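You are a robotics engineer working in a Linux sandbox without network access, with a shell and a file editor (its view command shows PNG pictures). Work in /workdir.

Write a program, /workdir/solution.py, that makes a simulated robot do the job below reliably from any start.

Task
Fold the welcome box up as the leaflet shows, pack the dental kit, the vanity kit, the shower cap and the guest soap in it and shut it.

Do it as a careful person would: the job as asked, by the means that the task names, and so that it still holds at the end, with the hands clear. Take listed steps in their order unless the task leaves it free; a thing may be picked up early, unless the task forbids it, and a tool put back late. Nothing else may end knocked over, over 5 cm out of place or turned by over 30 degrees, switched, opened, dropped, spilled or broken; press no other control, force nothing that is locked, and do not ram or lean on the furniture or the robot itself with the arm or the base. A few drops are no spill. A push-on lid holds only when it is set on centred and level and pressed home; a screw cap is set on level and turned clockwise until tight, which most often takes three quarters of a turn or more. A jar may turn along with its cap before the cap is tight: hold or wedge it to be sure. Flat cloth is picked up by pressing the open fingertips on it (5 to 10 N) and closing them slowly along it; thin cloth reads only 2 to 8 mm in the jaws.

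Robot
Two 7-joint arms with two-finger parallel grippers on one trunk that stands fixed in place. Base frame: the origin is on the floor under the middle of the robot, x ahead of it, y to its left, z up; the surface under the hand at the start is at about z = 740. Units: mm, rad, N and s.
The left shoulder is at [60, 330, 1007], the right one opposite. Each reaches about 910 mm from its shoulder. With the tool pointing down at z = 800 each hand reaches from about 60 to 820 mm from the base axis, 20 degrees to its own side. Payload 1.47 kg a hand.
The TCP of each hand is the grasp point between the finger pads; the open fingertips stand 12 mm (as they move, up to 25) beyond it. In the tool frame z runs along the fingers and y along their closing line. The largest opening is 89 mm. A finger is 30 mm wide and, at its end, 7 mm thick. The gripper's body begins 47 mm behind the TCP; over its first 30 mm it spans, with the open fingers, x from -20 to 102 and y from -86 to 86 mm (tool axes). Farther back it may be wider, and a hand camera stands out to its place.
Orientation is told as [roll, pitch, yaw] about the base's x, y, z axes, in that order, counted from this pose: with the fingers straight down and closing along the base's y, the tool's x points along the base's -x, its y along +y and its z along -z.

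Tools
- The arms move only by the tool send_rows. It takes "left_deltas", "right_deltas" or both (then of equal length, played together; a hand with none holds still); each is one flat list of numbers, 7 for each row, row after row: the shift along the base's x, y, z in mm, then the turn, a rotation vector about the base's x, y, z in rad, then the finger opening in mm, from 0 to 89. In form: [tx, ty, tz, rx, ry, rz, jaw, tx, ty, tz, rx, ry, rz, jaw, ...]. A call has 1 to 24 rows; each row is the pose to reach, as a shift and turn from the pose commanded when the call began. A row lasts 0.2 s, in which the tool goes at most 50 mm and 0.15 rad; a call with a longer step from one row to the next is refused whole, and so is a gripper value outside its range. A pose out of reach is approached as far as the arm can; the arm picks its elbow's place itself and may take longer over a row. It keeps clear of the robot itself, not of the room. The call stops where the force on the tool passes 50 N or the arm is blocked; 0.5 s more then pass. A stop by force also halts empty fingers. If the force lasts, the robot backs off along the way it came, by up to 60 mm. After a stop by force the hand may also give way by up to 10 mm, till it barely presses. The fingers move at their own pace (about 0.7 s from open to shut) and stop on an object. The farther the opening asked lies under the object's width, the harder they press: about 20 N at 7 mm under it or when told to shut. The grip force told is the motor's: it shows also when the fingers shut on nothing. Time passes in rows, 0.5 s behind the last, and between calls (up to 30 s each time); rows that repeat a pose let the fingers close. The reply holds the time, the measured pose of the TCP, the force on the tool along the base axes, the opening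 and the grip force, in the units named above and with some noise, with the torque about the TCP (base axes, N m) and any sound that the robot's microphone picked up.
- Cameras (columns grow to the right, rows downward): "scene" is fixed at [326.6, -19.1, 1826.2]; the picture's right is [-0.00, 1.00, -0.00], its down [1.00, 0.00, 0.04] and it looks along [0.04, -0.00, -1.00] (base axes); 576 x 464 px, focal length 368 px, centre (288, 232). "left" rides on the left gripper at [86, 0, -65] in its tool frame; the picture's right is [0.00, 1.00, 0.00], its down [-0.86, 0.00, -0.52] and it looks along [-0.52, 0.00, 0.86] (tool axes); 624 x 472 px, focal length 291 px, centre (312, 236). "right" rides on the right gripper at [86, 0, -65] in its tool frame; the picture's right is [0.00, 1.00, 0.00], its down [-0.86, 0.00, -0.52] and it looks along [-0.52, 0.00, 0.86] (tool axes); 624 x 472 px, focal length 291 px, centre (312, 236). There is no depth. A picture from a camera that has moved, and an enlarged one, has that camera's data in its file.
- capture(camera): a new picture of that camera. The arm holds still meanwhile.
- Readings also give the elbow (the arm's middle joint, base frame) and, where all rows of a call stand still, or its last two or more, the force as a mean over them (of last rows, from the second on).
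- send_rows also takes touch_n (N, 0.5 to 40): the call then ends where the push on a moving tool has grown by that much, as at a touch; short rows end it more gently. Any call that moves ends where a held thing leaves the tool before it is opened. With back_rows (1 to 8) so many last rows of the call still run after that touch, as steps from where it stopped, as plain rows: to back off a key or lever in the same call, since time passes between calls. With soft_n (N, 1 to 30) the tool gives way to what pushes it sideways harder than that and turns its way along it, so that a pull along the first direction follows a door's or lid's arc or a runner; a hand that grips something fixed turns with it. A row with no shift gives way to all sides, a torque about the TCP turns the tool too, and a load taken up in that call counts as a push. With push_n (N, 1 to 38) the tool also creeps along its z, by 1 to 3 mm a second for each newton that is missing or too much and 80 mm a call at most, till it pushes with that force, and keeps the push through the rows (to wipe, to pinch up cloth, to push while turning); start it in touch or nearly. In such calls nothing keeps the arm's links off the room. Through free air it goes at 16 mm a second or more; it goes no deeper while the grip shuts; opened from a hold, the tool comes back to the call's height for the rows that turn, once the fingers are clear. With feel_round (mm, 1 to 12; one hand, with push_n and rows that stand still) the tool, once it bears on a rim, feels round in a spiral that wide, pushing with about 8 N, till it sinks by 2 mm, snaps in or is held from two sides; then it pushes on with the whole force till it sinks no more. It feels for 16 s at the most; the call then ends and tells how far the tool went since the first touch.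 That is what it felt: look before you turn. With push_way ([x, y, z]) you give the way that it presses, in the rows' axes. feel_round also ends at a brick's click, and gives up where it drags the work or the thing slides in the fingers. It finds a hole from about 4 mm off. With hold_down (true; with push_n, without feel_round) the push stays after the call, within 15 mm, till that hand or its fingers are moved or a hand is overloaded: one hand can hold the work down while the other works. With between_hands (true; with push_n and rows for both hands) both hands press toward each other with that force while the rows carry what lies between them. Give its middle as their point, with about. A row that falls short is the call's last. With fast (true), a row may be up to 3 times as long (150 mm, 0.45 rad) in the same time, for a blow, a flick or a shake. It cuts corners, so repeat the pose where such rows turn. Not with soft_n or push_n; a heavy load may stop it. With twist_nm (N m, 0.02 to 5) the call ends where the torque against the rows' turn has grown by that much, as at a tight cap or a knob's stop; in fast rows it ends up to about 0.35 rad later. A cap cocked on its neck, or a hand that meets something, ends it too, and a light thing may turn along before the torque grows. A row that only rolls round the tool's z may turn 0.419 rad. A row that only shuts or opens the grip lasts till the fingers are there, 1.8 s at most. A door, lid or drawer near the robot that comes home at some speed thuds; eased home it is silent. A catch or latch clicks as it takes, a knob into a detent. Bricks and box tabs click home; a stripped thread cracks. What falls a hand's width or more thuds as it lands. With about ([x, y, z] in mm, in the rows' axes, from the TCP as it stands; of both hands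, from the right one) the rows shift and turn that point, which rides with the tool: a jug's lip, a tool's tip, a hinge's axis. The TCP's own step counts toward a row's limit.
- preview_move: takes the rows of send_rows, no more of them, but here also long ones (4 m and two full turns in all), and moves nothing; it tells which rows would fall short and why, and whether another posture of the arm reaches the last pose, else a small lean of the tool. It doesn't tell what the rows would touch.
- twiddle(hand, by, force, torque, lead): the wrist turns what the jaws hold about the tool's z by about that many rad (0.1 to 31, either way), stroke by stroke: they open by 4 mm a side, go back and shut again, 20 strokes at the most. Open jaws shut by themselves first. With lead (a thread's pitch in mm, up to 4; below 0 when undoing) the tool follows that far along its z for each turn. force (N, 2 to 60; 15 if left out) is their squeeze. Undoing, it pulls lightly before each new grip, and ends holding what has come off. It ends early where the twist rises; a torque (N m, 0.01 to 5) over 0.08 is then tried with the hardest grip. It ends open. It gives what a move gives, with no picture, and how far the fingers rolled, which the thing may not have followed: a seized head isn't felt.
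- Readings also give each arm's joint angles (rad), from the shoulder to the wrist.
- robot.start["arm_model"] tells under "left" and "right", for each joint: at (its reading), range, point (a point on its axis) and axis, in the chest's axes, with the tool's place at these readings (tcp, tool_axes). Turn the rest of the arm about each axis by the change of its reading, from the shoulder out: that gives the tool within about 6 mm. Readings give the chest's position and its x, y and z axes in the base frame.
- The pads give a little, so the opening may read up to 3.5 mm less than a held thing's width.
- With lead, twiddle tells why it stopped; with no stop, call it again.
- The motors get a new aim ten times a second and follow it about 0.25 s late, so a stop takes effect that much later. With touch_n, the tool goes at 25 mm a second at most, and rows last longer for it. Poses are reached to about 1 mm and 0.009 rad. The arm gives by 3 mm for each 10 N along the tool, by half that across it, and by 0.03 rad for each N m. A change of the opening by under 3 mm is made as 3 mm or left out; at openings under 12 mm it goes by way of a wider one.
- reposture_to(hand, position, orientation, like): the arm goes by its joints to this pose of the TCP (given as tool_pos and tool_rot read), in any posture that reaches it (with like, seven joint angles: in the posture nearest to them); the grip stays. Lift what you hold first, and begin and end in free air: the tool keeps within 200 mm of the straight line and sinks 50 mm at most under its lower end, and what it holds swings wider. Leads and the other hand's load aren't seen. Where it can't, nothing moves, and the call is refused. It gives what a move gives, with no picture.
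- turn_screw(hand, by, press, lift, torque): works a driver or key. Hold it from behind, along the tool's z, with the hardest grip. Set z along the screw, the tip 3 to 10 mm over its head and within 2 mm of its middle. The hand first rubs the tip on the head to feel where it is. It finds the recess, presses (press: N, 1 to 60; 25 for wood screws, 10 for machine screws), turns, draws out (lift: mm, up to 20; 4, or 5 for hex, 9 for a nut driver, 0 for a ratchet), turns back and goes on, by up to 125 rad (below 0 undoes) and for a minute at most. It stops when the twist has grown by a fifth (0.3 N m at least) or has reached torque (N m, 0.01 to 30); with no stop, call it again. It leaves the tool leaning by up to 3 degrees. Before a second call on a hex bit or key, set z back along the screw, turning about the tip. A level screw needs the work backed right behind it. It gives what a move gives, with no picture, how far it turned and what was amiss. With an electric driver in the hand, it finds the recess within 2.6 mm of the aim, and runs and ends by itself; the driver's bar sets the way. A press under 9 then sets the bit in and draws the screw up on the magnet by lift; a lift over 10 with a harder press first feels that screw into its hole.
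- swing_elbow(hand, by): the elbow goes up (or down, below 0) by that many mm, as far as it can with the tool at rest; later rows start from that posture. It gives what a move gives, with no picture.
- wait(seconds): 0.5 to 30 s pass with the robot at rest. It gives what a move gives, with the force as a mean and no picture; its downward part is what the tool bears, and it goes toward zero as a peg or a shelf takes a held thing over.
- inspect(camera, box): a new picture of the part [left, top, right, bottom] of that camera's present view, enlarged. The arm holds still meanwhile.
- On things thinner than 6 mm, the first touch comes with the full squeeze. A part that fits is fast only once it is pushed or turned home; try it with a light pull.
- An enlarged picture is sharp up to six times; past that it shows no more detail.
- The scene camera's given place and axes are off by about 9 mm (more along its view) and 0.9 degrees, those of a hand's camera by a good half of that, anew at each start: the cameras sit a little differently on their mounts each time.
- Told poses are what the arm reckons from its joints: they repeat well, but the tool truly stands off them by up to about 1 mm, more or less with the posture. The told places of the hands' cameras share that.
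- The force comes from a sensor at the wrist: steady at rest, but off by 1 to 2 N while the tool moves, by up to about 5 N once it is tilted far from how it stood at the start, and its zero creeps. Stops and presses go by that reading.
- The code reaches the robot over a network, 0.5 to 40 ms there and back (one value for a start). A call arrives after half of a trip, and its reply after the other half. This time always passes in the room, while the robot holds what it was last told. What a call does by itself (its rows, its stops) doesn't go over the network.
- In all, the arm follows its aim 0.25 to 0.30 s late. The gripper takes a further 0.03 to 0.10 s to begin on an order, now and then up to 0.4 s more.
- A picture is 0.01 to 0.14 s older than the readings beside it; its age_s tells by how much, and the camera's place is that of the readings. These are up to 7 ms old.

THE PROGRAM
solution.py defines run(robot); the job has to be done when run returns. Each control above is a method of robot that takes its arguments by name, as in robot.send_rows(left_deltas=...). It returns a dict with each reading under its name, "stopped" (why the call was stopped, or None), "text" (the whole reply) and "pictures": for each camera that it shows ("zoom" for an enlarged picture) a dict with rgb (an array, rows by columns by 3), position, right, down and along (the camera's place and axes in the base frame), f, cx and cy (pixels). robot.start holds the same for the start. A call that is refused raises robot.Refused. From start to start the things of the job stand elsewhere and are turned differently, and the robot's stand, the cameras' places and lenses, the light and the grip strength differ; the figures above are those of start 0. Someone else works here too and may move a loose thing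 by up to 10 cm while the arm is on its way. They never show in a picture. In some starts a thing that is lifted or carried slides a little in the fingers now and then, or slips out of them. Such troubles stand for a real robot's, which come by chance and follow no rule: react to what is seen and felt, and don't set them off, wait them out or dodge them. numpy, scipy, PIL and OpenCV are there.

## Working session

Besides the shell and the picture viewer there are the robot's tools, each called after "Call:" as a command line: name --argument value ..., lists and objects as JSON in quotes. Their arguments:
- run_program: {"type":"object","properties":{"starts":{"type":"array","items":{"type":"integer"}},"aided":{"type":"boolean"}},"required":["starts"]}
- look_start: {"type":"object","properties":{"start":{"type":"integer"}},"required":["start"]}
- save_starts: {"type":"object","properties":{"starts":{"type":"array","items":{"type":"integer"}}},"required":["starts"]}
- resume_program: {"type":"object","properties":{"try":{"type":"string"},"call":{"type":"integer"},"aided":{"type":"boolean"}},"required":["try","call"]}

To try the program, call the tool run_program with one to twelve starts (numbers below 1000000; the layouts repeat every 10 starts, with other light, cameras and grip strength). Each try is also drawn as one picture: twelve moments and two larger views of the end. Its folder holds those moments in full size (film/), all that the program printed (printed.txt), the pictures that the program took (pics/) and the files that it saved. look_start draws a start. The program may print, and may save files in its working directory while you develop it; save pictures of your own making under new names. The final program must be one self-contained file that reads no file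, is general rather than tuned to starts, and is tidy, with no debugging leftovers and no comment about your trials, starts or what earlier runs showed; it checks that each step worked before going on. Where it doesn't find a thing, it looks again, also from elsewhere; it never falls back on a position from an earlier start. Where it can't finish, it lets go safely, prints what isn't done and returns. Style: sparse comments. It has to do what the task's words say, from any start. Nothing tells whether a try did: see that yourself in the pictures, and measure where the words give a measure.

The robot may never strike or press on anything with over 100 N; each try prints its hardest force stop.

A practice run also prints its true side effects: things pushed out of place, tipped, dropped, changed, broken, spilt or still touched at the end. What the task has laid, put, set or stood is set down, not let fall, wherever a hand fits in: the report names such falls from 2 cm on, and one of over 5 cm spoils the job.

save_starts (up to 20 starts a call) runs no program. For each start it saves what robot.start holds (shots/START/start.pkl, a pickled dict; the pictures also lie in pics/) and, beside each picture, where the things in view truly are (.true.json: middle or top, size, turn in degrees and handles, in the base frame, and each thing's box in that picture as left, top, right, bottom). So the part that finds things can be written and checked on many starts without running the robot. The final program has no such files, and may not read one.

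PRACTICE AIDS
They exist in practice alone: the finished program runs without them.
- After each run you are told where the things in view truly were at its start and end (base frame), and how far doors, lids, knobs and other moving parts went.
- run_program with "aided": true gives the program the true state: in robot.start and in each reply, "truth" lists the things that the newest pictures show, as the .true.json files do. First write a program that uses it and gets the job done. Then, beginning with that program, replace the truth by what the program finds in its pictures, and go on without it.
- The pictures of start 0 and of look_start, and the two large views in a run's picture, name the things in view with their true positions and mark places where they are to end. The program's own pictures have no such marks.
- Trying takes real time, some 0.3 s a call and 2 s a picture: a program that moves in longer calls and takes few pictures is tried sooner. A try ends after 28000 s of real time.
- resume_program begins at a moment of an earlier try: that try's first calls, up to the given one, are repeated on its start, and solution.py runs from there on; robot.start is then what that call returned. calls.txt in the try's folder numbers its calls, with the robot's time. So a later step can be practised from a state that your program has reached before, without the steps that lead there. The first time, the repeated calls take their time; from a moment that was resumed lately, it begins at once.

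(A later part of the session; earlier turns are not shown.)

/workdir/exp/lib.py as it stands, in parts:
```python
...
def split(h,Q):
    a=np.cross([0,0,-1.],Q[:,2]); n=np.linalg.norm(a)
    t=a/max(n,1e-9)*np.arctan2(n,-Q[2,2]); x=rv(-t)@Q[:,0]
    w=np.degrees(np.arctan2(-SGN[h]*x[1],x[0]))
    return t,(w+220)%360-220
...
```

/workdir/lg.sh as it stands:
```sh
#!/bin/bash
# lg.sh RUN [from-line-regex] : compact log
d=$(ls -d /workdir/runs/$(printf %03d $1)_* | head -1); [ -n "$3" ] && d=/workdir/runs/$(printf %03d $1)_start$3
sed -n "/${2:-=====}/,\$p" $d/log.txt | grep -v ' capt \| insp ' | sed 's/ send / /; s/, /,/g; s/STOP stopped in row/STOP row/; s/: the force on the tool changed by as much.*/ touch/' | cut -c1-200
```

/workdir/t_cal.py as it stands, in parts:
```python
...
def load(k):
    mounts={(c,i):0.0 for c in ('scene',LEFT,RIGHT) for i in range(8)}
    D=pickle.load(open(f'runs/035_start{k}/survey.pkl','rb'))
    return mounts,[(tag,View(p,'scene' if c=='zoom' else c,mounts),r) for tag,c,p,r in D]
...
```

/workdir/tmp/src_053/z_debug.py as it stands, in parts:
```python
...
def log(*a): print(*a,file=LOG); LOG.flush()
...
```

Call:
run_program --starts '[30,31,32,33,34,36,39]' --aided true

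```text
start 30: the program ran to its end; ended at 534 s after 333 calls; force stops 0; side effects: none; picture: runs/055_start30/film.png
truly, at the start (base frame, mm): welcome box middle [432.0, -39.0, 741.0], turned -81.0 degrees; dental kit middle [541.0, -299.0, 749.0], turned 64.0 degrees; welcome box inside top [433.0, -39.0, 742.0], turned -81.0 degrees; vanity kit middle [386.0, -393.0, 749.0], turned -180.0 degrees; shower cap middle [618.0, 246.0, 749.0], turned 68.0 degrees; guest soap middle [347.0, 252.0, 749.0], turned 49.0 degrees; welcome box left lid wing middle [604.0, 100.0, 741.0], turned to 0.0 degrees (shut 90.0, open 0.0); welcome box left back ear middle [508.0, 95.0, 741.0], turned to 0.0 degrees (shut 90.0, open 0.0); welcome box right side middle [450.0, -160.0, 741.0], turned to 0.0 degrees (shut 90.0, open 0.0); welcome box right back ear middle [544.0, -146.0, 741.0], turned to 0.0 degrees (shut 90.0, open 0.0); welcome box left side middle [414.0, 82.0, 741.0], turned to 0.0 degrees (shut 90.0, open 0.0); welcome box right front ear middle [354.0, -174.0, 741.0], turned to -0.0 degrees (shut 90.0, open 0.0); welcome box lid middle [617.0, -11.0, 741.0], turned to -0.0 degrees (shut 90.0, open 0.0); welcome box back wall middle [526.0, -25.0, 741.0], turned to -0.0 degrees (shut 90.0, open 0.0); welcome box right lid wing middle [637.0, -122.0, 741.0], turned to 0.0 degrees (shut 90.0, open 0.0); welcome box lid flap middle [704.0, 2.0, 741.0], turned to 0.0 degrees (shut 90.0, open 0.0)
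truly, at the end (base frame, mm): welcome box middle [424.0, 15.0, 741.0], turned -87.0 degrees; welcome box left lid wing middle [422.0, 106.0, 771.0], turned to 94.5 degrees (shut 90.0, open 0.0); welcome box left side middle [419.0, 111.0, 767.0], turned to 90.9 degrees (shut 90.0, open 0.0); welcome box right side middle [429.0, -81.0, 767.0], turned to 89.5 degrees (shut 90.0, open 0.0); welcome box right lid wing middle [432.0, -77.0, 771.0], turned to 91.2 degrees (shut 90.0, open 0.0); welcome box right back ear middle [495.0, -50.0, 767.0], turned to 89.5 degrees (shut 90.0, open 0.0); welcome box lid middle [430.0, 16.0, 791.0], turned to 94.2 degrees (shut 90.0, open 0.0); welcome box back wall middle [494.0, 19.0, 767.0], turned to 87.8 degrees (shut 90.0, open 0.0); welcome box wall top middle [357.0, 12.0, 793.0], turned to 91.2 degrees (shut 90.0, open 0.0); welcome box lid flap middle [363.0, 12.0, 766.0], turned to 85.7 degrees (shut 90.0, open 0.0); welcome box inner wall middle [359.0, 12.0, 767.0], turned to 88.1 degrees (shut 90.0, open 0.0); welcome box front wall middle [354.0, 12.0, 767.0], turned to 89.5 degrees (shut 90.0, open 0.0)
truly, parts that move: welcome box left lid wing turns from 90 (shut) to 0 (open) degrees: 0 at the start, 0 to 152.3 on the way, 94.5 at the end; welcome box left back ear turns from 90 (shut) to 0 (open) degrees: 0 at the start, -11.4 to 158.1 on the way, 89.5 at the end; welcome box right side turns from 90 (shut) to 0 (open) degrees: 0 at the start, 0 to 143.3 on the way, 89.5 at the end; welcome box right back ear turns from 90 (shut) to 0 (open) degrees: 0 at the start, -11.4 to 159.1 on the way, 89.5 at the end; welcome box left side turns from 90 (shut) to 0 (open) degrees: 0 at the start, 0 to 143.3 on the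 way, 90.9 at the end; welcome box right front ear turns from 90 (shut) to 0 (open) degrees: -0 at the start, -11.4 to 159.3 on the way, 89.6 at the end; welcome box lid turns from 90 (shut) to 0 (open) degrees: -0 at the start, -1.1 to 94.2 on the way, 94.2 at the end; welcome box back wall turns from 90 (shut) to 0 (open) degrees: -0 at the start, -2.7 to 90.5 on the way, 87.8 at the end
end {'fro': 90, 'top': 91, 'inn': 88, 'bac': 88, 'lid': 94, 'fla': 86, 'RS': 90, 'RW': 91, 'RFE': 90, 'RBE': 90, 'LS': 91, 'LW': 94, 'LBE': 90}

start 31: the program ran to its end; ended at 540 s after 329 calls; force stops 0; side effects: none; picture: runs/055_start31/film.png
truly, at the start (base frame, mm): welcome box middle [532.0, -37.0, 741.0], turned -99.0 degrees; dental kit middle [653.0, -294.0, 749.0], turned -50.0 degrees; welcome box inside top [533.0, -37.0, 742.0], turned -99.0 degrees; vanity kit middle [532.0, -319.0, 749.0], turned 63.0 degrees; shower cap middle [671.0, 207.0, 749.0], turned -153.0 degrees; guest soap middle [515.0, 182.0, 749.0], turned 1.0 degrees; welcome box right back ear middle [608.0, -171.0, 741.0], turned to 0.0 degrees (shut 90.0, open 0.0); welcome box right side middle [514.0, -157.0, 741.0], turned to 0.0 degrees (shut 90.0, open 0.0); welcome box right lid wing middle [704.0, -177.0, 741.0], turned to 0.0 degrees (shut 90.0, open 0.0); welcome box left front ear middle [455.0, 98.0, 741.0], turned to -0.0 degrees (shut 90.0, open 0.0); welcome box inner wall middle [382.0, -14.0, 741.0], turned to -0.0 degrees (shut 90.0, open 0.0); welcome box wall top middle [410.0, -18.0, 741.0], turned to -0.0 degrees (shut 90.0, open 0.0); welcome box front wall middle [438.0, -22.0, 741.0], turned to -0.0 degrees (shut 90.0, open 0.0);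 welcome box right front ear middle [418.0, -142.0, 741.0], turned to -0.0 degrees (shut 90.0, open 0.0); welcome box left side middle [551.0, 84.0, 741.0], turned to 0.0 degrees (shut 90.0, open 0.0); welcome box back wall middle [627.0, -51.0, 741.0], turned to -0.0 degrees (shut 90.0, open 0.0)
truly, at the end (base frame, mm): welcome box middle [491.0, 20.0, 741.0], turned -89.0 degrees; welcome box left lid wing middle [493.0, 111.0, 771.0], turned to 94.2 degrees (shut 90.0, open 0.0); welcome box left side middle [490.0, 116.0, 767.0], turned to 89.5 degrees (shut 90.0, open 0.0); welcome box right side middle [492.0, -77.0, 767.0], turned to 89.5 degrees (shut 90.0, open 0.0); welcome box right lid wing middle [495.0, -72.0, 771.0], turned to 93.7 degrees (shut 90.0, open 0.0); welcome box right back ear middle [559.0, -48.0, 767.0], turned to 89.6 degrees (shut 90.0, open 0.0); welcome box lid middle [497.0, 20.0, 791.0], turned to 94.1 degrees (shut 90.0, open 0.0); welcome box back wall middle [562.0, 20.0, 767.0], turned to 87.8 degrees (shut 90.0, open 0.0); welcome box wall top middle [423.0, 19.0, 793.0], turned to 88.6 degrees (shut 90.0, open 0.0); welcome box lid flap middle [430.0, 19.0, 767.0], turned to 85.8 degrees (shut 90.0, open 0.0); welcome box inner wall middle [426.0, 19.0, 768.0], turned to 90.6 degrees (shut 90.0, open 0.0); welcome box front wall middle [421.0, 19.0, 767.0], turned to 89.5 degrees (shut 90.0, open 0.0)
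truly, parts that move: welcome box right back ear turns from 90 (shut) to 0 (open) degrees: 0 at the start, -7 to 160 on the way, 89.6 at the end; welcome box right side turns from 90 (shut) to 0 (open) degrees: 0 at the start, 0 to 141 on the way, 89.5 at the end; welcome box right lid wing turns from 90 (shut) to 0 (open) degrees: 0 at the start, -6 to 158.8 on the way, 93.7 at the end; welcome box left front ear turns from 90 (shut) to 0 (open) degrees: -0 at the start, -8.6 to 158.9 on the way, 89.6 at the end; welcome box inner wall turns from 90 (shut) to 0 (open) degrees: -0 at the start, -0 to 106.1 on the way, 90.6 at the end; welcome box wall top turns from 90 (shut) to 0 (open) degrees: -0 at the start, -0 to 99.8 on the way, 88.6 at the end; welcome box front wall turns from 90 (shut) to 0 (open) degrees: -0 at the start, -0 to 90.6 on the way, 89.5 at the end; welcome box right front ear turns from 90 (shut) to 0 (open) degrees: -0 at the start, -7 to 158.6 on the way, 89.6 at the end
end {'fro': 90, 'top': 89, 'inn': 91, 'bac': 88, 'lid': 94, 'fla': 86, 'RS': 90, 'RW': 94, 'RFE': 90, 'RBE': 90, 'LS': 90, 'LW': 94, 'LFE': 90, 'LBE': 90}

start 32: the program ran to its end; ended at 540 s after 326 calls; force stops 0; side effects: none; picture: runs/055_start32/film.png
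truly, at the start (base frame, mm): welcome box middle [588.0, 59.0, 741.0], turned -149.0 degrees; dental kit middle [590.0, -317.0, 749.0], turned -55.0 degrees; welcome box inside top [588.0, 58.0, 742.0], turned -149.0 degrees; vanity kit middle [416.0, -156.0, 749.0], turned -4.0 degrees; shower cap middle [693.0, 366.0, 749.0], turned 111.0 degrees; guest soap middle [580.0, 298.0, 749.0], turned -32.0 degrees; welcome box inner wall middle [509.0, 189.0, 741.0], turned to -0.0 degrees (shut 90.0, open 0.0); welcome box wall top middle [523.0, 165.0, 741.0], turned to -0.0 degrees (shut 90.0, open 0.0); welcome box right front ear middle [434.0, 79.0, 741.0], turned to -0.0 degrees (shut 90.0, open 0.0); welcome box front wall middle [538.0, 141.0, 741.0], turned to -0.0 degrees (shut 90.0, open 0.0); welcome box right back ear middle [533.0, -85.0, 741.0], turned to 0.0 degrees (shut 90.0, open 0.0); welcome box right lid wing middle [591.0, -163.0, 741.0], turned to 0.0 degrees (shut 90.0, open 0.0); welcome box right side middle [484.0, -4.0, 741.0], turned to 0.0 degrees (shut 90.0, open 0.0); welcome box left front ear middle [642.0, 205.0, 741.0], turned to -0.0 degrees (shut 90.0, open 0.0); welcome box back wall middle [638.0, -23.0, 741.0], turned to -0.0 degrees (shut 90.0, open 0.0); welcome box lid middle [685.0, -101.0, 741.0], turned to 0.0 degrees (shut 90.0, open 0.0)
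truly, at the end (base frame, mm): welcome box left lid wing middle [455.0, 110.0, 771.0], turned to 94.1 degrees (shut 90.0, open 0.0); welcome box left side middle [451.0, 115.0, 767.0], turned to 89.5 degrees (shut 90.0, open 0.0); welcome box left back ear middle [522.0, 98.0, 767.0], turned to 89.6 degrees (shut 90.0, open 0.0); welcome box right side middle [481.0, -75.0, 767.0], turned to 89.5 degrees (shut 90.0, open 0.0); welcome box right lid wing middle [483.0, -70.0, 771.0], turned to 93.8 degrees (shut 90.0, open 0.0); welcome box lid middle [472.0, 21.0, 791.0], turned to 94.3 degrees (shut 90.0, open 0.0); welcome box back wall middle [536.0, 31.0, 767.0], turned to 87.8 degrees (shut 90.0, open 0.0); welcome box wall top middle [399.0, 9.0, 793.0], turned to 88.1 degrees (shut 90.0, open 0.0); welcome box lid flap middle [406.0, 10.0, 766.0], turned to 85.6 degrees (shut 90.0, open 0.0); welcome box inner wall middle [402.0, 10.0, 768.0], turned to 91.1 degrees (shut 90.0, open 0.0); welcome box front wall middle [397.0, 9.0, 767.0], turned to 89.5 degrees (shut 90.0, open 0.0); leaflet middle [920.0, 180.0, 873.0], turned -86.0 degrees
truly, parts that move: welcome box inner wall turns from 90 (shut) to 0 (open) degrees: -0 at the start, -0 to 105.6 on the way, 91.1 at the end; welcome box wall top turns from 90 (shut) to 0 (open) degrees: -0 at the start, -0 to 99.4 on the way, 88.1 at the end; welcome box right front ear turns from 90 (shut) to 0 (open) degrees: -0 at the start, -7.8 to 159.8 on the way, 89.6 at the end; welcome box front wall turns from 90 (shut) to 0 (open) degrees: -0 at the start, -0 to 90.6 on the way, 89.5 at the end; welcome box right back ear turns from 90 (shut) to 0 (open) degrees: 0 at the start, -7.8 to 160.4 on the way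, 89.6 at the end; welcome box right lid wing turns from 90 (shut) to 0 (open) degrees: 0 at the start, -6.1 to 159.1 on the way, 93.8 at the end; welcome box right side turns from 90 (shut) to 0 (open) degrees: 0 at the start, 0 to 140.9 on the way, 89.5 at the end; welcome box left front ear turns from 90 (shut) to 0 (open) degrees: -0 at the start, -8.4 to 160.6 on the way, 89.6 at the end
end {'fro': 90, 'top': 88, 'inn': 91, 'bac': 88, 'lid': 94, 'fla': 86, 'RS': 90, 'RW': 94, 'RBE': 90, 'LS': 90, 'LW': 94, 'LBE': 90}

start 33: the program ran to its end; ended at 502 s after 316 calls; force stops 0; side effects: none; picture: runs/055_start33/film.png
truly, at the start (base frame, mm): welcome box middle [527.0, -48.0, 741.0], turned -83.0 degrees; dental kit middle [467.0, -350.0, 749.0], turned -90.0 degrees; welcome box inside top [528.0, -48.0, 742.0], turned -83.0 degrees; vanity kit middle [619.0, -374.0, 749.0], turned -93.0 degrees; shower cap middle [488.0, 225.0, 749.0], turned 31.0 degrees; guest soap middle [665.0, 168.0, 749.0], turned -113.0 degrees; welcome box right front ear middle [445.0, -180.0, 741.0], turned to -0.0 degrees (shut 90.0, open 0.0); welcome box right side middle [541.0, -169.0, 741.0], turned to 0.0 degrees (shut 90.0, open 0.0); welcome box wall top middle [404.0, -62.0, 741.0], turned to -0.0 degrees (shut 90.0, open 0.0); welcome box inner wall middle [376.0, -66.0, 741.0], turned to -0.0 degrees (shut 90.0, open 0.0); welcome box front wall middle [432.0, -59.0, 741.0], turned to -0.0 degrees (shut 90.0, open 0.0); welcome box left front ear middle [417.0, 62.0, 741.0], turned to -0.0 degrees (shut 90.0, open 0.0); welcome box left side middle [513.0, 73.0, 741.0], turned to 0.0 degrees (shut 90.0, open 0.0); welcome box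 right back ear middle [636.0, -158.0, 741.0], turned to 0.0 degrees (shut 90.0, open 0.0); welcome box back wall middle [622.0, -37.0, 741.0], turned to -0.0 degrees (shut 90.0, open 0.0); welcome box left back ear middle [607.0, 84.0, 741.0], turned to 0.0 degrees (shut 90.0, open 0.0)
truly, at the end (base frame, mm): welcome box inside top [466.0, 28.0, 742.0], turned -84.0 degrees; welcome box left lid wing middle [458.0, 119.0, 771.0], turned to 94.1 degrees (shut 90.0, open 0.0); welcome box left side middle [455.0, 124.0, 767.0], turned to 89.5 degrees (shut 90.0, open 0.0); welcome box right side middle [474.0, -67.0, 767.0], turned to 89.5 degrees (shut 90.0, open 0.0); welcome box right lid wing middle [477.0, -63.0, 771.0], turned to 92.6 degrees (shut 90.0, open 0.0); welcome box lid middle [470.0, 29.0, 791.0], turned to 94.3 degrees (shut 90.0, open 0.0); welcome box back wall middle [535.0, 35.0, 767.0], turned to 87.8 degrees (shut 90.0, open 0.0); welcome box wall top middle [397.0, 21.0, 793.0], turned to 86.3 degrees (shut 90.0, open 0.0); welcome box lid flap middle [404.0, 22.0, 766.0], turned to 85.6 degrees (shut 90.0, open 0.0); welcome box inner wall middle [400.0, 22.0, 768.0], turned to 92.9 degrees (shut 90.0, open 0.0); welcome box front wall middle [395.0, 21.0, 767.0], turned to 89.5 degrees (shut 90.0, open 0.0)
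truly, parts that move: welcome box right front ear turns from 90 (shut) to 0 (open) degrees: -0 at the start, -4.2 to 159.7 on the way, 89.6 at the end; welcome box right side turns from 90 (shut) to 0 (open) degrees: 0 at the start, 0 to 139.6 on the way, 89.5 at the end; welcome box wall top turns from 90 (shut) to 0 (open) degrees: -0 at the start, -0 to 93.8 on the way, 86.3 at the end; welcome box inner wall turns from 90 (shut) to 0 (open) degrees: -0 at the start, -0 to 104.9 on the way, 92.9 at the end; welcome box front wall turns from 90 (shut) to 0 (open) degrees: -0 at the start, -0 to 90.6 on the way, 89.5 at the end; welcome box left front ear turns from 90 (shut) to 0 (open) degrees: -0 at the start, -8.3 to 159.1 on the way, 89.6 at the end; welcome box left side turns from 90 (shut) to 0 (open) degrees: 0 at the start, 0 to 141.7 on the way, 89.5 at the end; welcome box right back ear turns from 90 (shut) to 0 (open) degrees: 0 at the start, -4.2 to 160.4 on the way, 89.6 at the end
end {'fro': 90, 'top': 86, 'inn': 93, 'bac': 88, 'lid': 94, 'fla': 86, 'RS': 90, 'RW': 93, 'RFE': 90, 'RBE': 90, 'LS': 90, 'LW': 94, 'LFE': 90, 'LBE': 90}

start 34: the program ran to its end; ended at 552 s after 345 calls; force stops 0; side effects: none; picture: runs/055_start34/film.png
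truly, at the start (base frame, mm): welcome box middle [511.0, -1.0, 741.0], turned -123.0 degrees; dental kit middle [603.0, -432.0, 749.0], turned 5.0 degrees; welcome box inside top [512.0, -2.0, 742.0], turned -123.0 degrees; vanity kit middle [442.0, -257.0, 749.0], turned -66.0 degrees; shower cap middle [447.0, 244.0, 749.0], turned -160.0 degrees; guest soap middle [655.0, 248.0, 749.0], turned -12.0 degrees; welcome box left front ear middle [498.0, 153.0, 741.0], turned to -0.0 degrees (shut 90.0, open 0.0); welcome box inner wall middle [384.0, 82.0, 741.0], turned to -0.0 degrees (shut 90.0, open 0.0); welcome box wall top middle [408.0, 67.0, 741.0], turned to -0.0 degrees (shut 90.0, open 0.0); welcome box front wall middle [431.0, 51.0, 741.0], turned to -0.0 degrees (shut 90.0, open 0.0); welcome box right side middle [444.0, -103.0, 741.0], turned to 0.0 degrees (shut 90.0, open 0.0); welcome box right back ear middle [524.0, -155.0, 741.0], turned to 0.0 degrees (shut 90.0, open 0.0); welcome box left side middle [578.0, 101.0, 741.0], turned to 0.0 degrees (shut 90.0, open 0.0); welcome box right front ear middle [364.0, -50.0, 741.0], turned to -0.0 degrees (shut 90.0, open 0.0); welcome box right lid wing middle [609.0, -200.0, 741.0], turned to 0.0 degrees (shut 90.0, open 0.0); welcome box back wall middle [591.0, -54.0, 741.0], turned to -0.0 degrees (shut 90.0, open 0.0)
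truly, at the end (base frame, mm): welcome box middle [420.0, 4.0, 741.0], turned -90.0 degrees; welcome box inside top [422.0, 4.0, 742.0], turned -90.0 degrees; welcome box left side middle [421.0, 101.0, 767.0], turned to 89.5 degrees (shut 90.0, open 0.0); welcome box left lid wing middle [424.0, 95.0, 771.0], turned to 94.4 degrees (shut 90.0, open 0.0); welcome box right side middle [420.0, -92.0, 767.0], turned to 89.5 degrees (shut 90.0, open 0.0); welcome box right lid wing middle [423.0, -87.0, 771.0], turned to 93.6 degrees (shut 90.0, open 0.0); welcome box right back ear middle [487.0, -64.0, 767.0], turned to 89.6 degrees (shut 90.0, open 0.0); welcome box lid middle [426.0, 4.0, 791.0], turned to 94.2 degrees (shut 90.0, open 0.0); welcome box wall top middle [353.0, 5.0, 793.0], turned to 89.6 degrees (shut 90.0, open 0.0); welcome box back wall middle [491.0, 4.0, 767.0], turned to 87.8 degrees (shut 90.0, open 0.0); welcome box lid flap middle [359.0, 5.0, 766.0], turned to 85.6 degrees (shut 90.0, open 0.0); welcome box inner wall middle [356.0, 5.0, 767.0], turned to 89.6 degrees (shut 90.0, open 0.0); welcome box front wall middle [351.0, 5.0, 767.0], turned to 89.5 degrees (shut 90.0, open 0.0)
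truly, parts that move: welcome box left front ear turns from 90 (shut) to 0 (open) degrees: -0 at the start, -11.2 to 159.7 on the way, 89.6 at the end; welcome box inner wall turns from 90 (shut) to 0 (open) degrees: -0 at the start, -0 to 106.4 on the way, 89.6 at the end; welcome box wall top turns from 90 (shut) to 0 (open) degrees: -0 at the start, -0 to 103.2 on the way, 89.6 at the end; welcome box front wall turns from 90 (shut) to 0 (open) degrees: -0 at the start, -0 to 90.6 on the way, 89.5 at the end; welcome box right side turns from 90 (shut) to 0 (open) degrees: 0 at the start, 0 to 142.9 on the way, 89.5 at the end; welcome box right back ear turns from 90 (shut) to 0 (open) degrees: 0 at the start, -10.7 to 159 on the way, 89.6 at the end; welcome box left side turns from 90 (shut) to 0 (open) degrees: 0 at the start, 0 to 143.2 on the way, 89.5 at the end; welcome box right front ear turns from 90 (shut) to 0 (open) degrees: -0 at the start, -10.7 to 157.9 on the way, 89.6 at the end
end {'fro': 90, 'top': 90, 'inn': 90, 'bac': 88, 'lid': 94, 'fla': 86, 'RS': 90, 'RW': 94, 'RFE': 90, 'RBE': 90, 'LS': 90, 'LW': 94, 'LBE': 90}

start 36: the program ran to its end; ended at 586 s after 366 calls; force stops 0; side effects: none; picture: runs/055_start36/film.png
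truly, at the start (base frame, mm): welcome box middle [551.0, -107.0, 741.0], turned -103.0 degrees; dental kit middle [571.0, -400.0, 749.0], turned -74.0 degrees; welcome box inside top [552.0, -108.0, 742.0], turned -103.0 degrees; vanity kit middle [697.0, -367.0, 749.0], turned 63.0 degrees; shower cap middle [611.0, 118.0, 749.0], turned -25.0 degrees; guest soap middle [524.0, 218.0, 749.0], turned 151.0 degrees; welcome box left front ear middle [484.0, 33.0, 741.0], turned to -0.0 degrees (shut 90.0, open 0.0); welcome box left side middle [579.0, 12.0, 741.0], turned to 0.0 degrees (shut 90.0, open 0.0); welcome box inner wall middle [403.0, -74.0, 741.0], turned to -0.0 degrees (shut 90.0, open 0.0); welcome box wall top middle [430.0, -80.0, 741.0], turned to -0.0 degrees (shut 90.0, open 0.0); welcome box front wall middle [458.0, -86.0, 741.0], turned to -0.0 degrees (shut 90.0, open 0.0); welcome box right front ear middle [430.0, -205.0, 741.0], turned to -0.0 degrees (shut 90.0, open 0.0); welcome box left back ear middle [671.0, -10.0, 741.0], turned to 0.0 degrees (shut 90.0, open 0.0); welcome box right side middle [524.0, -226.0, 741.0], turned to 0.0 degrees (shut 90.0, open 0.0); welcome box right back ear middle [617.0, -247.0, 741.0], turned to 0.0 degrees (shut 90.0, open 0.0); welcome box back wall middle [645.0, -129.0, 741.0], turned to -0.0 degrees (shut 90.0, open 0.0)
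truly, at the end (base frame, mm): welcome box middle [489.0, 17.0, 741.0], turned -87.0 degrees; welcome box left lid wing middle [487.0, 108.0, 771.0], turned to 94.5 degrees (shut 90.0, open 0.0); welcome box left side middle [484.0, 113.0, 767.0], turned to 89.5 degrees (shut 90.0, open 0.0); welcome box right side middle [495.0, -79.0, 767.0], turned to 89.5 degrees (shut 90.0, open 0.0); welcome box right lid wing middle [498.0, -74.0, 771.0], turned to 92.9 degrees (shut 90.0, open 0.0); welcome box lid middle [495.0, 18.0, 791.0], turned to 94.1 degrees (shut 90.0, open 0.0); welcome box right front ear middle [426.0, -54.0, 767.0], turned to 89.6 degrees (shut 90.0, open 0.0); welcome box back wall middle [560.0, 21.0, 767.0], turned to 87.8 degrees (shut 90.0, open 0.0); welcome box wall top middle [422.0, 13.0, 793.0], turned to 85.7 degrees (shut 90.0, open 0.0); welcome box lid flap middle [428.0, 14.0, 767.0], turned to 85.8 degrees (shut 90.0, open 0.0); welcome box inner wall middle [425.0, 13.0, 768.0], turned to 93.5 degrees (shut 90.0, open 0.0); welcome box front wall middle [420.0, 13.0, 767.0], turned to 89.5 degrees (shut 90.0, open 0.0)
truly, parts that move: welcome box left front ear turns from 90 (shut) to 0 (open) degrees: -0 at the start, -7.1 to 159.5 on the way, 89.6 at the end; welcome box left side turns from 90 (shut) to 0 (open) degrees: 0 at the start, 0 to 141.1 on the way, 89.5 at the end; welcome box inner wall turns from 90 (shut) to 0 (open) degrees: -0 at the start, -0 to 106.6 on the way, 93.5 at the end; welcome box wall top turns from 90 (shut) to 0 (open) degrees: -0 at the start, -0 to 88.8 on the way, 85.7 at the end; welcome box front wall turns from 90 (shut) to 0 (open) degrees: -0 at the start, -0 to 90.6 on the way,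 89.5 at the end; welcome box right front ear turns from 90 (shut) to 0 (open) degrees: -0 at the start, -5.6 to 160.5 on the way, 89.6 at the end; welcome box left back ear turns from 90 (shut) to 0 (open) degrees: 0 at the start, -7.1 to 159.2 on the way, 89.6 at the end; welcome box right side turns from 90 (shut) to 0 (open) degrees: 0 at the start, 0 to 140.4 on the way, 89.5 at the end
Trying to pack the shower cap: the grip was lost.
Trying to pack the guest soap: the grip was lost.
end {'fro': 90, 'top': 86, 'inn': 94, 'bac': 88, 'lid': 94, 'fla': 86, 'RS': 90, 'RW': 93, 'RFE': 90, 'RBE': 90, 'LS': 90, 'LW': 94, 'LBE': 90}

start 39: the program ran to its end; ended at 491 s after 307 calls; force stops 0; side effects: none; picture: runs/055_start39/film.png
truly, at the start (base frame, mm): welcome box middle [545.0, 40.0, 741.0], turned -109.0 degrees; dental kit middle [619.0, -251.0, 749.0], turned 21.0 degrees; welcome box inside top [546.0, 40.0, 742.0], turned -109.0 degrees; vanity kit middle [433.0, -168.0, 749.0], turned -75.0 degrees; shower cap middle [459.0, 390.0, 749.0], turned -52.0 degrees; guest soap middle [541.0, 344.0, 749.0], turned -100.0 degrees; welcome box right side middle [506.0, -76.0, 741.0], turned to 0.0 degrees (shut 90.0, open 0.0); welcome box right front ear middle [414.0, -45.0, 741.0], turned to -0.0 degrees (shut 90.0, open 0.0); welcome box right back ear middle [596.0, -106.0, 741.0], turned to 0.0 degrees (shut 90.0, open 0.0); welcome box front wall middle [454.0, 71.0, 741.0], turned to -0.0 degrees (shut 90.0, open 0.0); welcome box wall top middle [427.0, 80.0, 741.0], turned to -0.0 degrees (shut 90.0, open 0.0); welcome box inner wall middle [401.0, 89.0, 741.0], turned to -0.0 degrees (shut 90.0, open 0.0);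 welcome box back wall middle [635.0, 9.0, 741.0], turned to -0.0 degrees (shut 90.0, open 0.0); welcome box right lid wing middle [690.0, -128.0, 741.0], turned to 0.0 degrees (shut 90.0, open 0.0); welcome box left front ear middle [492.0, 186.0, 741.0], turned to -0.0 degrees (shut 90.0, open 0.0); welcome box lid middle [723.0, -20.0, 741.0], turned to 0.0 degrees (shut 90.0, open 0.0)
truly, at the end (base frame, mm): welcome box middle [486.0, 1.0, 741.0], turned -85.0 degrees; welcome box inside top [487.0, 1.0, 742.0], turned -85.0 degrees; welcome box right side middle [494.0, -95.0, 767.0], turned to 89.5 degrees (shut 90.0, open 0.0); welcome box right lid wing middle [496.0, -89.0, 770.0], turned to 95.5 degrees (shut 90.0, open 0.0); welcome box left side middle [478.0, 97.0, 767.0], turned to 89.5 degrees (shut 90.0, open 0.0); welcome box left lid wing middle [481.0, 92.0, 770.0], turned to 93.7 degrees (shut 90.0, open 0.0); welcome box left back ear middle [547.0, 75.0, 767.0], turned to 89.6 degrees (shut 90.0, open 0.0); welcome box lid middle [491.0, 1.0, 790.0], turned to 94.5 degrees (shut 90.0, open 0.0); welcome box wall top middle [419.0, -5.0, 793.0], turned to 88.5 degrees (shut 90.0, open 0.0); welcome box back wall middle [556.0, 7.0, 767.0], turned to 87.8 degrees (shut 90.0, open 0.0); welcome box inner wall middle [421.0, -5.0, 768.0], turned to 90.7 degrees (shut 90.0, open 0.0); welcome box lid flap middle [425.0, -4.0, 765.0], turned to 85.3 degrees (shut 90.0, open 0.0); welcome box front wall middle [416.0, -5.0, 767.0], turned to 89.5 degrees (shut 90.0, open 0.0)
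truly, parts that move: welcome box right side turns from 90 (shut) to 0 (open) degrees: 0 at the start, 0 to 141.3 on the way, 89.5 at the end; welcome box right front ear turns from 90 (shut) to 0 (open) degrees: -0 at the start, -7.5 to 158.5 on the way, 89.6 at the end; welcome box right back ear turns from 90 (shut) to 0 (open) degrees: 0 at the start, -7.5 to 158 on the way, 89.6 at the end; welcome box front wall turns from 90 (shut) to 0 (open) degrees: -0 at the start, -0 to 90.6 on the way, 89.5 at the end; welcome box wall top turns from 90 (shut) to 0 (open) degrees: -0 at the start, -0 to 100 on the way, 88.5 at the end; welcome box inner wall turns from 90 (shut) to 0 (open) degrees: -0 at the start, -0 to 106.1 on the way, 90.7 at the end; welcome box back wall turns from 90 (shut) to 0 (open) degrees: -0 at the start, -2.8 to 90.5 on the way, 87.8 at the end; welcome box right lid wing turns from 90 (shut) to 0 (open) degrees: 0 at the start, -6 to 161.6 on the way, 95.5 at the end
end {'fro': 90, 'top': 88, 'inn': 91, 'bac': 88, 'lid': 94, 'fla': 85, 'RS': 90, 'RW': 96, 'RFE': 90, 'RBE': 90, 'LS': 90, 'LW': 94, 'LFE': 90, 'LBE': 90}
```

```bash
cd /workdir && cp -r src tmp/src_055 && for s in 30 31 32 33 34 36 39; do echo "--- $s"; python3 - $s <<'E'
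import re,sys
L=open(f'/workdir/runs/055_start{sys.argv[1]}/log.txt').read().split('\n')
step=None
for l in L:
    if l.startswith('====='): step=l.split()[1]
    for m in re.finditer(r'F=\[([^\]]*)\]',l):
        f=[float(x) for x in m.group(1).split(',')]
        n=sum(x*x for x in f)**.5
        if n>26: print('  F',step,l[:150])
    if 'NOTE' in l and 'heard' not in l: print('  N',step,l[:220])
    if 'heard' in l: print('  H',step,l.split()[0],l.split()[3],l[l.index('NOTE'):][:60])
    if l.startswith('END'): print(l[l.index('} {')+2:])
E
done
```

```text
--- 30
  H 5 194 lock_tabs NOTE heard click, click STOP stopped in row 6 (right hand): 
  F 5 196 311.9 send lock_tabs/bear_down |r [366, -8, 818] F=[-3.4, -5.6, 26.3] w=0.0 g=22.7 top=91 inn=88
{'dental kit': ([-3.0, 40.0, 11.0], 0), 'vanity kit': ([32.0, -15.0, 11.0], 0), 'shower cap': ([31.0, -14.0, 29.0], 0), 'guest soap': ([-47.0, -14.0, 11.0], 0)}
--- 31
  H 5 189 lock_tabs NOTE heard click, click STOP stopped in row 7 (right hand): 
{'dental kit': ([0.0, 40.0, 11.0], 0), 'vanity kit': ([36.0, -13.0, 11.0], 0), 'shower cap': ([32.0, -13.0, 29.0], 0), 'guest soap': ([-46.0, -14.0, 11.0], 0)}
--- 32
  H 5 184 lock_tabs/bear_down NOTE heard click, click
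{'dental kit': ([-3.0, 41.0, 11.0], 0), 'vanity kit': ([33.0, -12.0, 11.0], 0), 'shower cap': ([30.0, -12.0, 29.0], 0), 'guest soap': ([-47.0, -13.0, 11.0], 0)}
--- 33
  H 5 177 lock_tabs/bear_down NOTE heard click, click
{'dental kit': ([-5.0, 41.0, 11.0], 0), 'vanity kit': ([33.0, -12.0, 11.0], 0), 'shower cap': ([29.0, -13.0, 29.0], 0), 'guest soap': ([-49.0, -14.0, 11.0], 0)}
--- 34
  H 5 196 lock_tabs NOTE heard click, click STOP stopped in row 6 (right hand): 
{'dental kit': ([-1.0, 40.0, 11.0], 0), 'vanity kit': ([34.0, -14.0, 11.0], 0), 'shower cap': ([32.0, -14.0, 29.0], 0), 'guest soap': ([-45.0, -13.0, 11.0], 0)}
--- 36
  H 5 180 lock_tabs/bear_down NOTE heard click, click
{'dental kit': ([-1.0, 41.0, 11.0], 0), 'vanity kit': ([32.0, -12.0, 11.0], 0), 'shower cap': ([30.0, -11.0, 29.0], 0), 'guest soap': ([-47.0, -12.0, 11.0], 0)}
--- 39
  H 5 166 lock_tabs/bear_down NOTE heard click, click
{'dental kit': ([-2.0, 40.0, 11.0], 0), 'vanity kit': ([33.0, -14.0, 11.0], 0), 'shower cap': ([31.0, -14.0, 29.0], 0), 'guest soap': ([-47.0, -13.0, 11.0], 0)}
```

```bash
cd /workdir && ./lg.sh 55 '===== 9' 36 | sed -n 1,75p | cut -c1-170
```

```text
===== 9 pack the shower cap call 257
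258 431.5 pack/pick |l [671,239,832] F=[-0.3,0.4,-0.1] w=88.8 
   ITEM shower cap left ([669.9,238.34,155.2,0.97,1.0],[-1.1,0.3,0.2,0.0])
260 432.6 pack/pick |l [670,238,827] F=[-0.1,0.3,0.2] w=68.0 
261 435.4 pack/pick |l [670,238,772] F=[0.0,0.2,-0.3] w=68.0 
262 436.8 pick/grip |l [670,238,772] F=[0.0,0.5,0.3] w=43.3 g=11.4 
263 440.6 pack/carry |l [473,216,800] F=[0.1,0.4,0.2] w=43.3 g=11.0 
   OBS [492.5,17.3,-88.6] err [-1.7,0.1,0.2] top=93/87
266 441.9 pack/carry |l [474,216,842] F=[-0.1,0.2,-0.1] w=43.3 g=10.9 
267 443.3 set_down/carry |l [478,82,842] F=[-0.1,0.3,-0.2] w=38.8  STOP row 5 (left hand): the held thing left the tool; the commanded pose is now the measured one
268 444.1 draw_back/stand_back |r [522,-254,962] F=[-0.1,0.2,0.0] w=88.8 
269 445.2 draw_back/grip |l [478,82,842] F=[0.0,0.4,0.2] w=54.7 
270 446.2 let_go/draw_back |l [477,82,922] F=[-0.1,0.0,0.3] w=54.7 
271 447.8 draw_back/stand_back |l [523,254,962] F=[0.0,0.1,0.0] w=88.8 
272 449.4 repo unwind/swing_to
   OBS [492.4,16.8,-88.6] err [-1.6,-0.2,0.2] top=93/87
276 450.8 locate/stand_back |r [522,-254,961] F=[0.2,0.0,0.0] w=88.8 |l [523,254,962] F=[0.1,0.2,0.2] w=88.8 
277 452.5 repo unwind/swing_to
   ITEM shower cap scene ([474.36,148.36,89.99,0.75,0.47],[-1.6,0.4,-1.0,0.0])
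279 454.3 pack/pick |l [475,149,832] F=[0.1,0.2,0.1] w=88.8 
   ITEM shower cap left ([475.37,147.26,90.15,0.97,0.98],[-0.6,-0.7,-0.8,0.0])
281 455.3 pack/pick |l [476,147,827] F=[-0.4,0.3,0.2] w=68.0 
282 458.1 pack/pick |l [476,148,772] F=[-0.2,0.0,0.0] w=68.0 
283 459.5 pick/grip |l [476,148,772] F=[-0.2,0.3,0.9] w=43.3 g=10.9 
284 462.3 pack/carry |l [474,216,800] F=[-0.3,0.3,0.4] w=43.3 g=11.2 
   OBS [492.5,16.7,-88.5] err [-1.7,-0.3,0.1] top=93/87
287 463.8 pack/carry |l [474,216,842] F=[-0.1,0.1,0.1] w=43.3 g=11.3 
288 465.8 set_down/carry |l [479,-16,842] F=[0.2,0.6,0.1] w=43.3 g=10.9 
   INHAND shower cap [0.0,-1.8,-1.9] ([0.6,-0.1,-0.4],0)
290 467.1 set_down/carry |l [480,-14,803] F=[0.2,0.0,0.2] w=43.3 g=10.9 
291 469.6 set_down/carry |l [480,-14,792] F=[-0.1,-0.1,0.9] w=43.3 g=10.7  STOP row 10 (left hand) touch
292 470.8 set_down/grip |l [480,-14,792] F=[-0.3,0.2,0.4] w=50.8 
293 471.8 pack/set_down |l [479,-13,841] F=[0.2,0.4,-0.2] w=50.8 
294 473.1 pack |l [479,-14,872] F=[-0.1,0.2,-0.1] w=88.8 
   ITEM shower cap left ([480.16,-15.09,91.1,0.97,0.81],[0.2,-1.1,-0.9,0.0])
296 475.7 pack/stand_back |l [522,255,962] F=[0.0,0.2,0.2] w=88.8 
297 477.3 repo unwind/swing_to
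===== 10 pack the guest soap call 297
298 481.3 pack/pick |l [554,269,832] F=[0.1,0.5,0.0] w=88.8 
   ITEM guest soap left ([553.98,267.87,153.47,0.96,1.0],[-1.0,-1.1,0.5,0.0])
300 482.3 pack/pick |l [555,268,827] F=[-0.4,0.4,0.1] w=63.6 
301 485.1 pack/pick |l [554,268,772] F=[0.1,-0.1,0.1] w=63.6 
302 487.0 pick/grip |l [554,268,772] F=[0.1,0.3,0.4] w=40.0 g=16.3 
303 488.4 pack/carry |l [539,259,799] F=[0.2,0.5,0.0] w=34.4  STOP row 5 (left hand): the held thing left the tool; the commanded pose is now the measured one
304 489.2 draw_back/stand_back |r [522,-254,961] F=[0.0,0.2,-0.2] w=88.8 
305 490.4 draw_back/grip |l [539,258,800] F=[0.3,0.6,0.2] w=50.4 
306 491.5 let_go/draw_back |l [539,259,880] F=[-0.3,0.9,-0.3] w=50.4 
307 495.1 draw_back/stand_back |l [522,255,962] F=[-0.2,0.1,-0.1] w=88.8 
308 496.9 repo unwind/swing_to
   OBS [492.6,16.5,-88.5] err [-1.6,-0.6,0.2] top=93/87
312 498.2 locate/stand_back |r [522,-254,961] F=[0.1,0.1,0.0] w=88.8 |l [522,254,962] F=[-0.2,0.2,0.2] w=88.8 
313 499.9 repo unwind/swing_to
   ITEM guest soap scene ([545.82,263.21,163.62,0.89,0.79],[-1.2,0.2,0.6,0.0])
315 503.6 pack/pick |l [546,263,832] F=[0.0,0.4,-0.1] w=88.8 
   ITEM guest soap left ([545.97,262.4,163.39,0.96,1.0],[-1.0,-0.6,0.4,0.0])
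317 504.6 pack/pick |l [546,261,827] F=[0.0,0.0,0.2] w=64.0 
318 507.4 pack/pick |l [546,262,773] F=[0.0,0.3,0.2] w=64.0 
319 509.4 pick/grip |l [546,262,772] F=[0.2,0.0,0.4] w=40.0 g=15.9 
320 513.0 pack/carry |l [473,215,800] F=[0.0,0.3,0.0] w=40.0 g=16.2 
   OBS [492.3,16.6,-88.5] err [-1.9,-0.4,0.2] top=93/87
323 515.1 pack/carry |l [473,216,842] F=[0.0,0.2,-0.4] w=40.0 g=16.4 
324 516.7 set_down/carry |l [476,61,841] F=[0.1,0.7,-0.2] w=40.0 g=16.5 
   INHAND guest soap [0.1,-2.0,-2.2] ([0.8,-0.2,-0.4],0)
326 518.9 set_down/carry |l [477,64,786] F=[-0.3,0.3,-0.2] w=40.0 g=16.6 
327 521.4 set_down/carry |l [478,63,774] F=[-0.1,0.5,0.3] w=40.0 g=16.2  STOP row 10 (left hand) touch
328 522.6 set_down/grip |l [478,63,774] F=[-0.2,0.3,0.3] w=47.2 
329 523.6 pack/set_down |l [476,63,842] F=[-0.2,0.0,-0.3] w=47.2 
330 524.9 pack |l [477,63,872] F=[0.0,0.1,0.1] w=88.8 
   ITEM guest soap left ([478.11,61.21,91.73,0.95,0.75],[0.1,-1.8,-0.3,0.0])
332 527.8 pack/stand_back |l [521,254,961] F=[0.1,0.2,0.1] w=88.8 
333 529.9 repo unwind/swing_to
===== 11 shut the box call 333
   OBS [492.5,16.5,-88.5] err [-1.6,-0.6,0.2] top=93/87
337 532.0 shut/tuck_lid |l [413,112,842] F=[-0.2,-0.1,0.7] w=30.0 
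338 533.3 shut/tuck_lid |l [423,79,790] F=[0.0,0.4,0.3] w=30.0 
```

View /workdir/runs/055_start36/film.png

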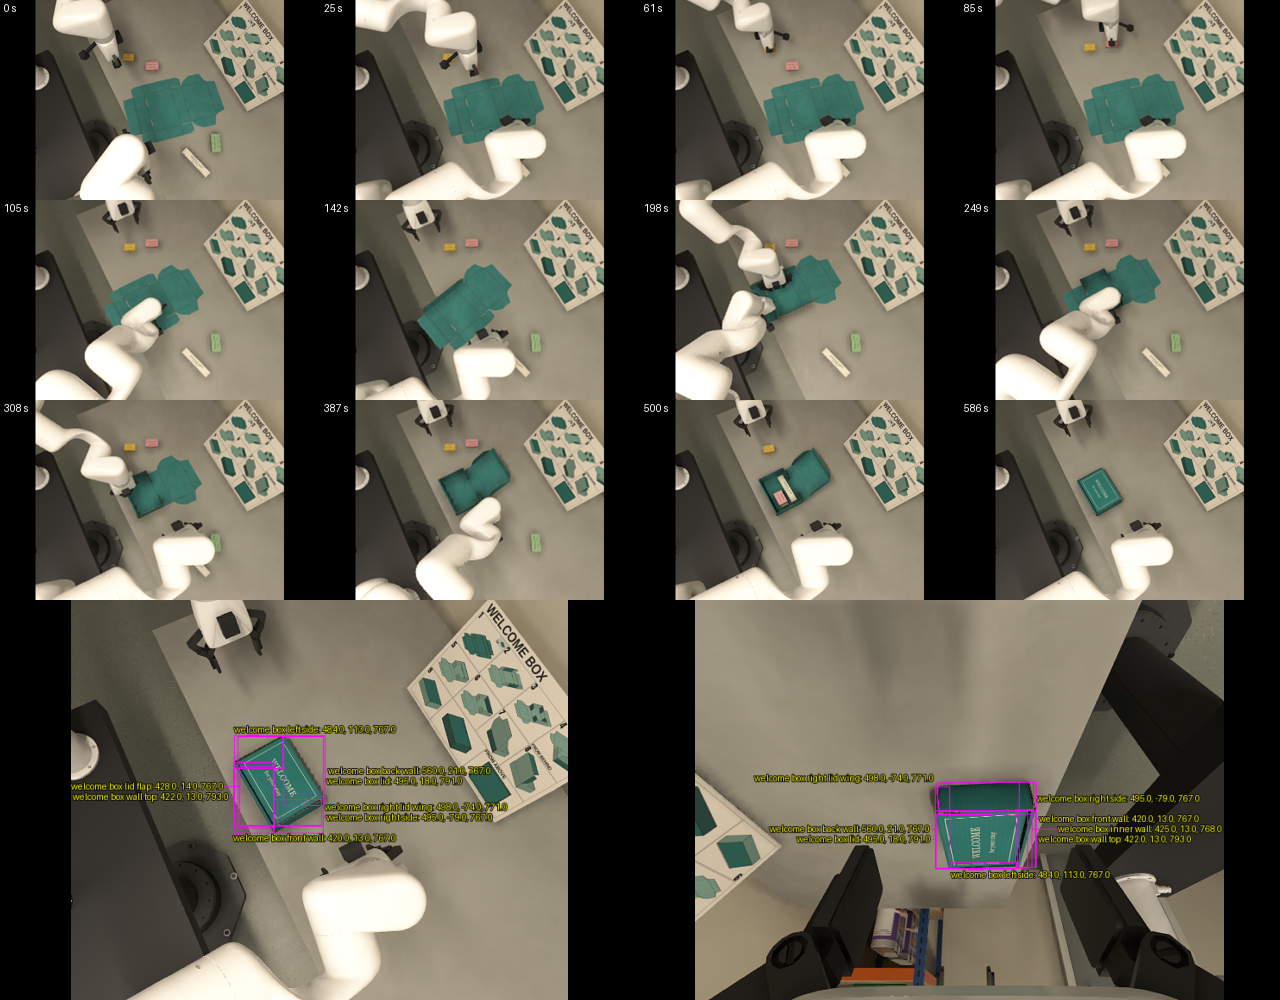

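```bash
cd /workdir && cat build.py && ./build.py final && wc solution.py && python3 -m pyflakes solution.py; awk 'length>120' solution.py | wc -l; python3 - <<'E'
import json,glob
for s in range(10):
    f=sorted(glob.glob(f'/workdir/shots/{s}/pics/*scene*.true.json'))
    d=json.load(open(f[0]))
    T=d if isinstance(d,list) else d.get('things',d)
    o={t['name']:t for t in T}
    b=o.get('welcome box') or o.get('welcome box inside top')
    print(s,b and (b['centre'][:2],b['yaw']),[(n[:3],o[n]['centre'][:2]) for n in ('dental kit','vanity kit','shower cap','guest soap','leaflet') if n in o], [n for n in o if not n.startswith('welcome') and n not in ('dental kit','vanity kit','shower cap','guest soap','leaflet')])
E
```

```text
#!/usr/bin/env python3
# build.py final | dev [tries=N] [stop=N] [resume=RUNDIR:STEP]
import sys,glob,pickle,py_compile
src=''.join(open(f).read() for f in sorted(glob.glob('/workdir/src/[a-y]_*.py')))
if sys.argv[1]=='dev':
    src+=open('/workdir/src/z_debug.py').read(); o=dict(a.split('=') for a in sys.argv[2:])
    if 'tries' in o: src+=f"TRIES={o['tries']}\n"
    if 'stop' in o: src+=f"STOP_AFTER={o['stop']}\n"
    if 'resume' in o:
        d,k=o['resume'].split(':'); s=pickle.load(open(f'/workdir/runs/{d}/snaps.pkl','rb'))[int(k)]; src+=f'RESUME={s!r}\n'; print('resume try',d,'call',s['call'])
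    if 'extra' in o: src+=open(o['extra']).read()
open('/workdir/solution.py','w').write(src); py_compile.compile('/workdir/solution.py',doraise=True)
 1436  8021 64551 solution.py
1
0 ([432.0, -39.0], -81.0) [('den', [541.0, -299.0]), ('van', [386.0, -393.0]), ('sho', [618.0, 246.0]), ('gue', [347.0, 252.0])] []
1 ([532.0, -36.0], -99.0) [('den', [653.0, -293.0]), ('van', [532.0, -319.0]), ('sho', [671.0, 208.0]), ('gue', [515.0, 182.0])] []
2 ([588.0, 59.0], -149.0) [('den', [590.0, -317.0]), ('van', [415.0, -156.0]), ('sho', [693.0, 366.0]), ('gue', [580.0, 298.0])] []
3 ([527.0, -48.0], -83.0) [('den', [467.0, -350.0]), ('van', [619.0, -374.0]), ('sho', [488.0, 225.0]), ('gue', [665.0, 168.0])] []
4 ([511.0, -1.0], -123.0) [('den', [603.0, -432.0]), ('van', [442.0, -257.0]), ('sho', [447.0, 244.0]), ('gue', [655.0, 248.0])] []
5 ([653.0, 84.0], 71.0) [('den', [479.0, -176.0]), ('van', [625.0, -197.0]), ('sho', [620.0, 325.0]), ('gue', [487.0, 339.0])] []
6 ([551.0, -107.0], -103.0) [('den', [571.0, -400.0]), ('van', [697.0, -367.0]), ('sho', [611.0, 118.0]), ('gue', [524.0, 218.0])] []
7 ([519.0, -65.0], -74.0) [('den', [482.0, -303.0]), ('van', [671.0, -302.0]), ('sho', [512.0, 167.0]), ('gue', [423.0, 315.0])] []
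8 ([559.0, 17.0], -61.0) [('den', [500.0, -188.0]), ('van', [747.0, -275.0]), ('sho', [613.0, 306.0]), ('gue', [539.0, 389.0])] []
9 ([545.0, 40.0], -109.0) [('den', [619.0, -251.0]), ('van', [433.0, -168.0]), ('sho', [459.0, 390.0]), ('gue', [541.0, 344.0])] []
python3.13: No module named pyflakes
```

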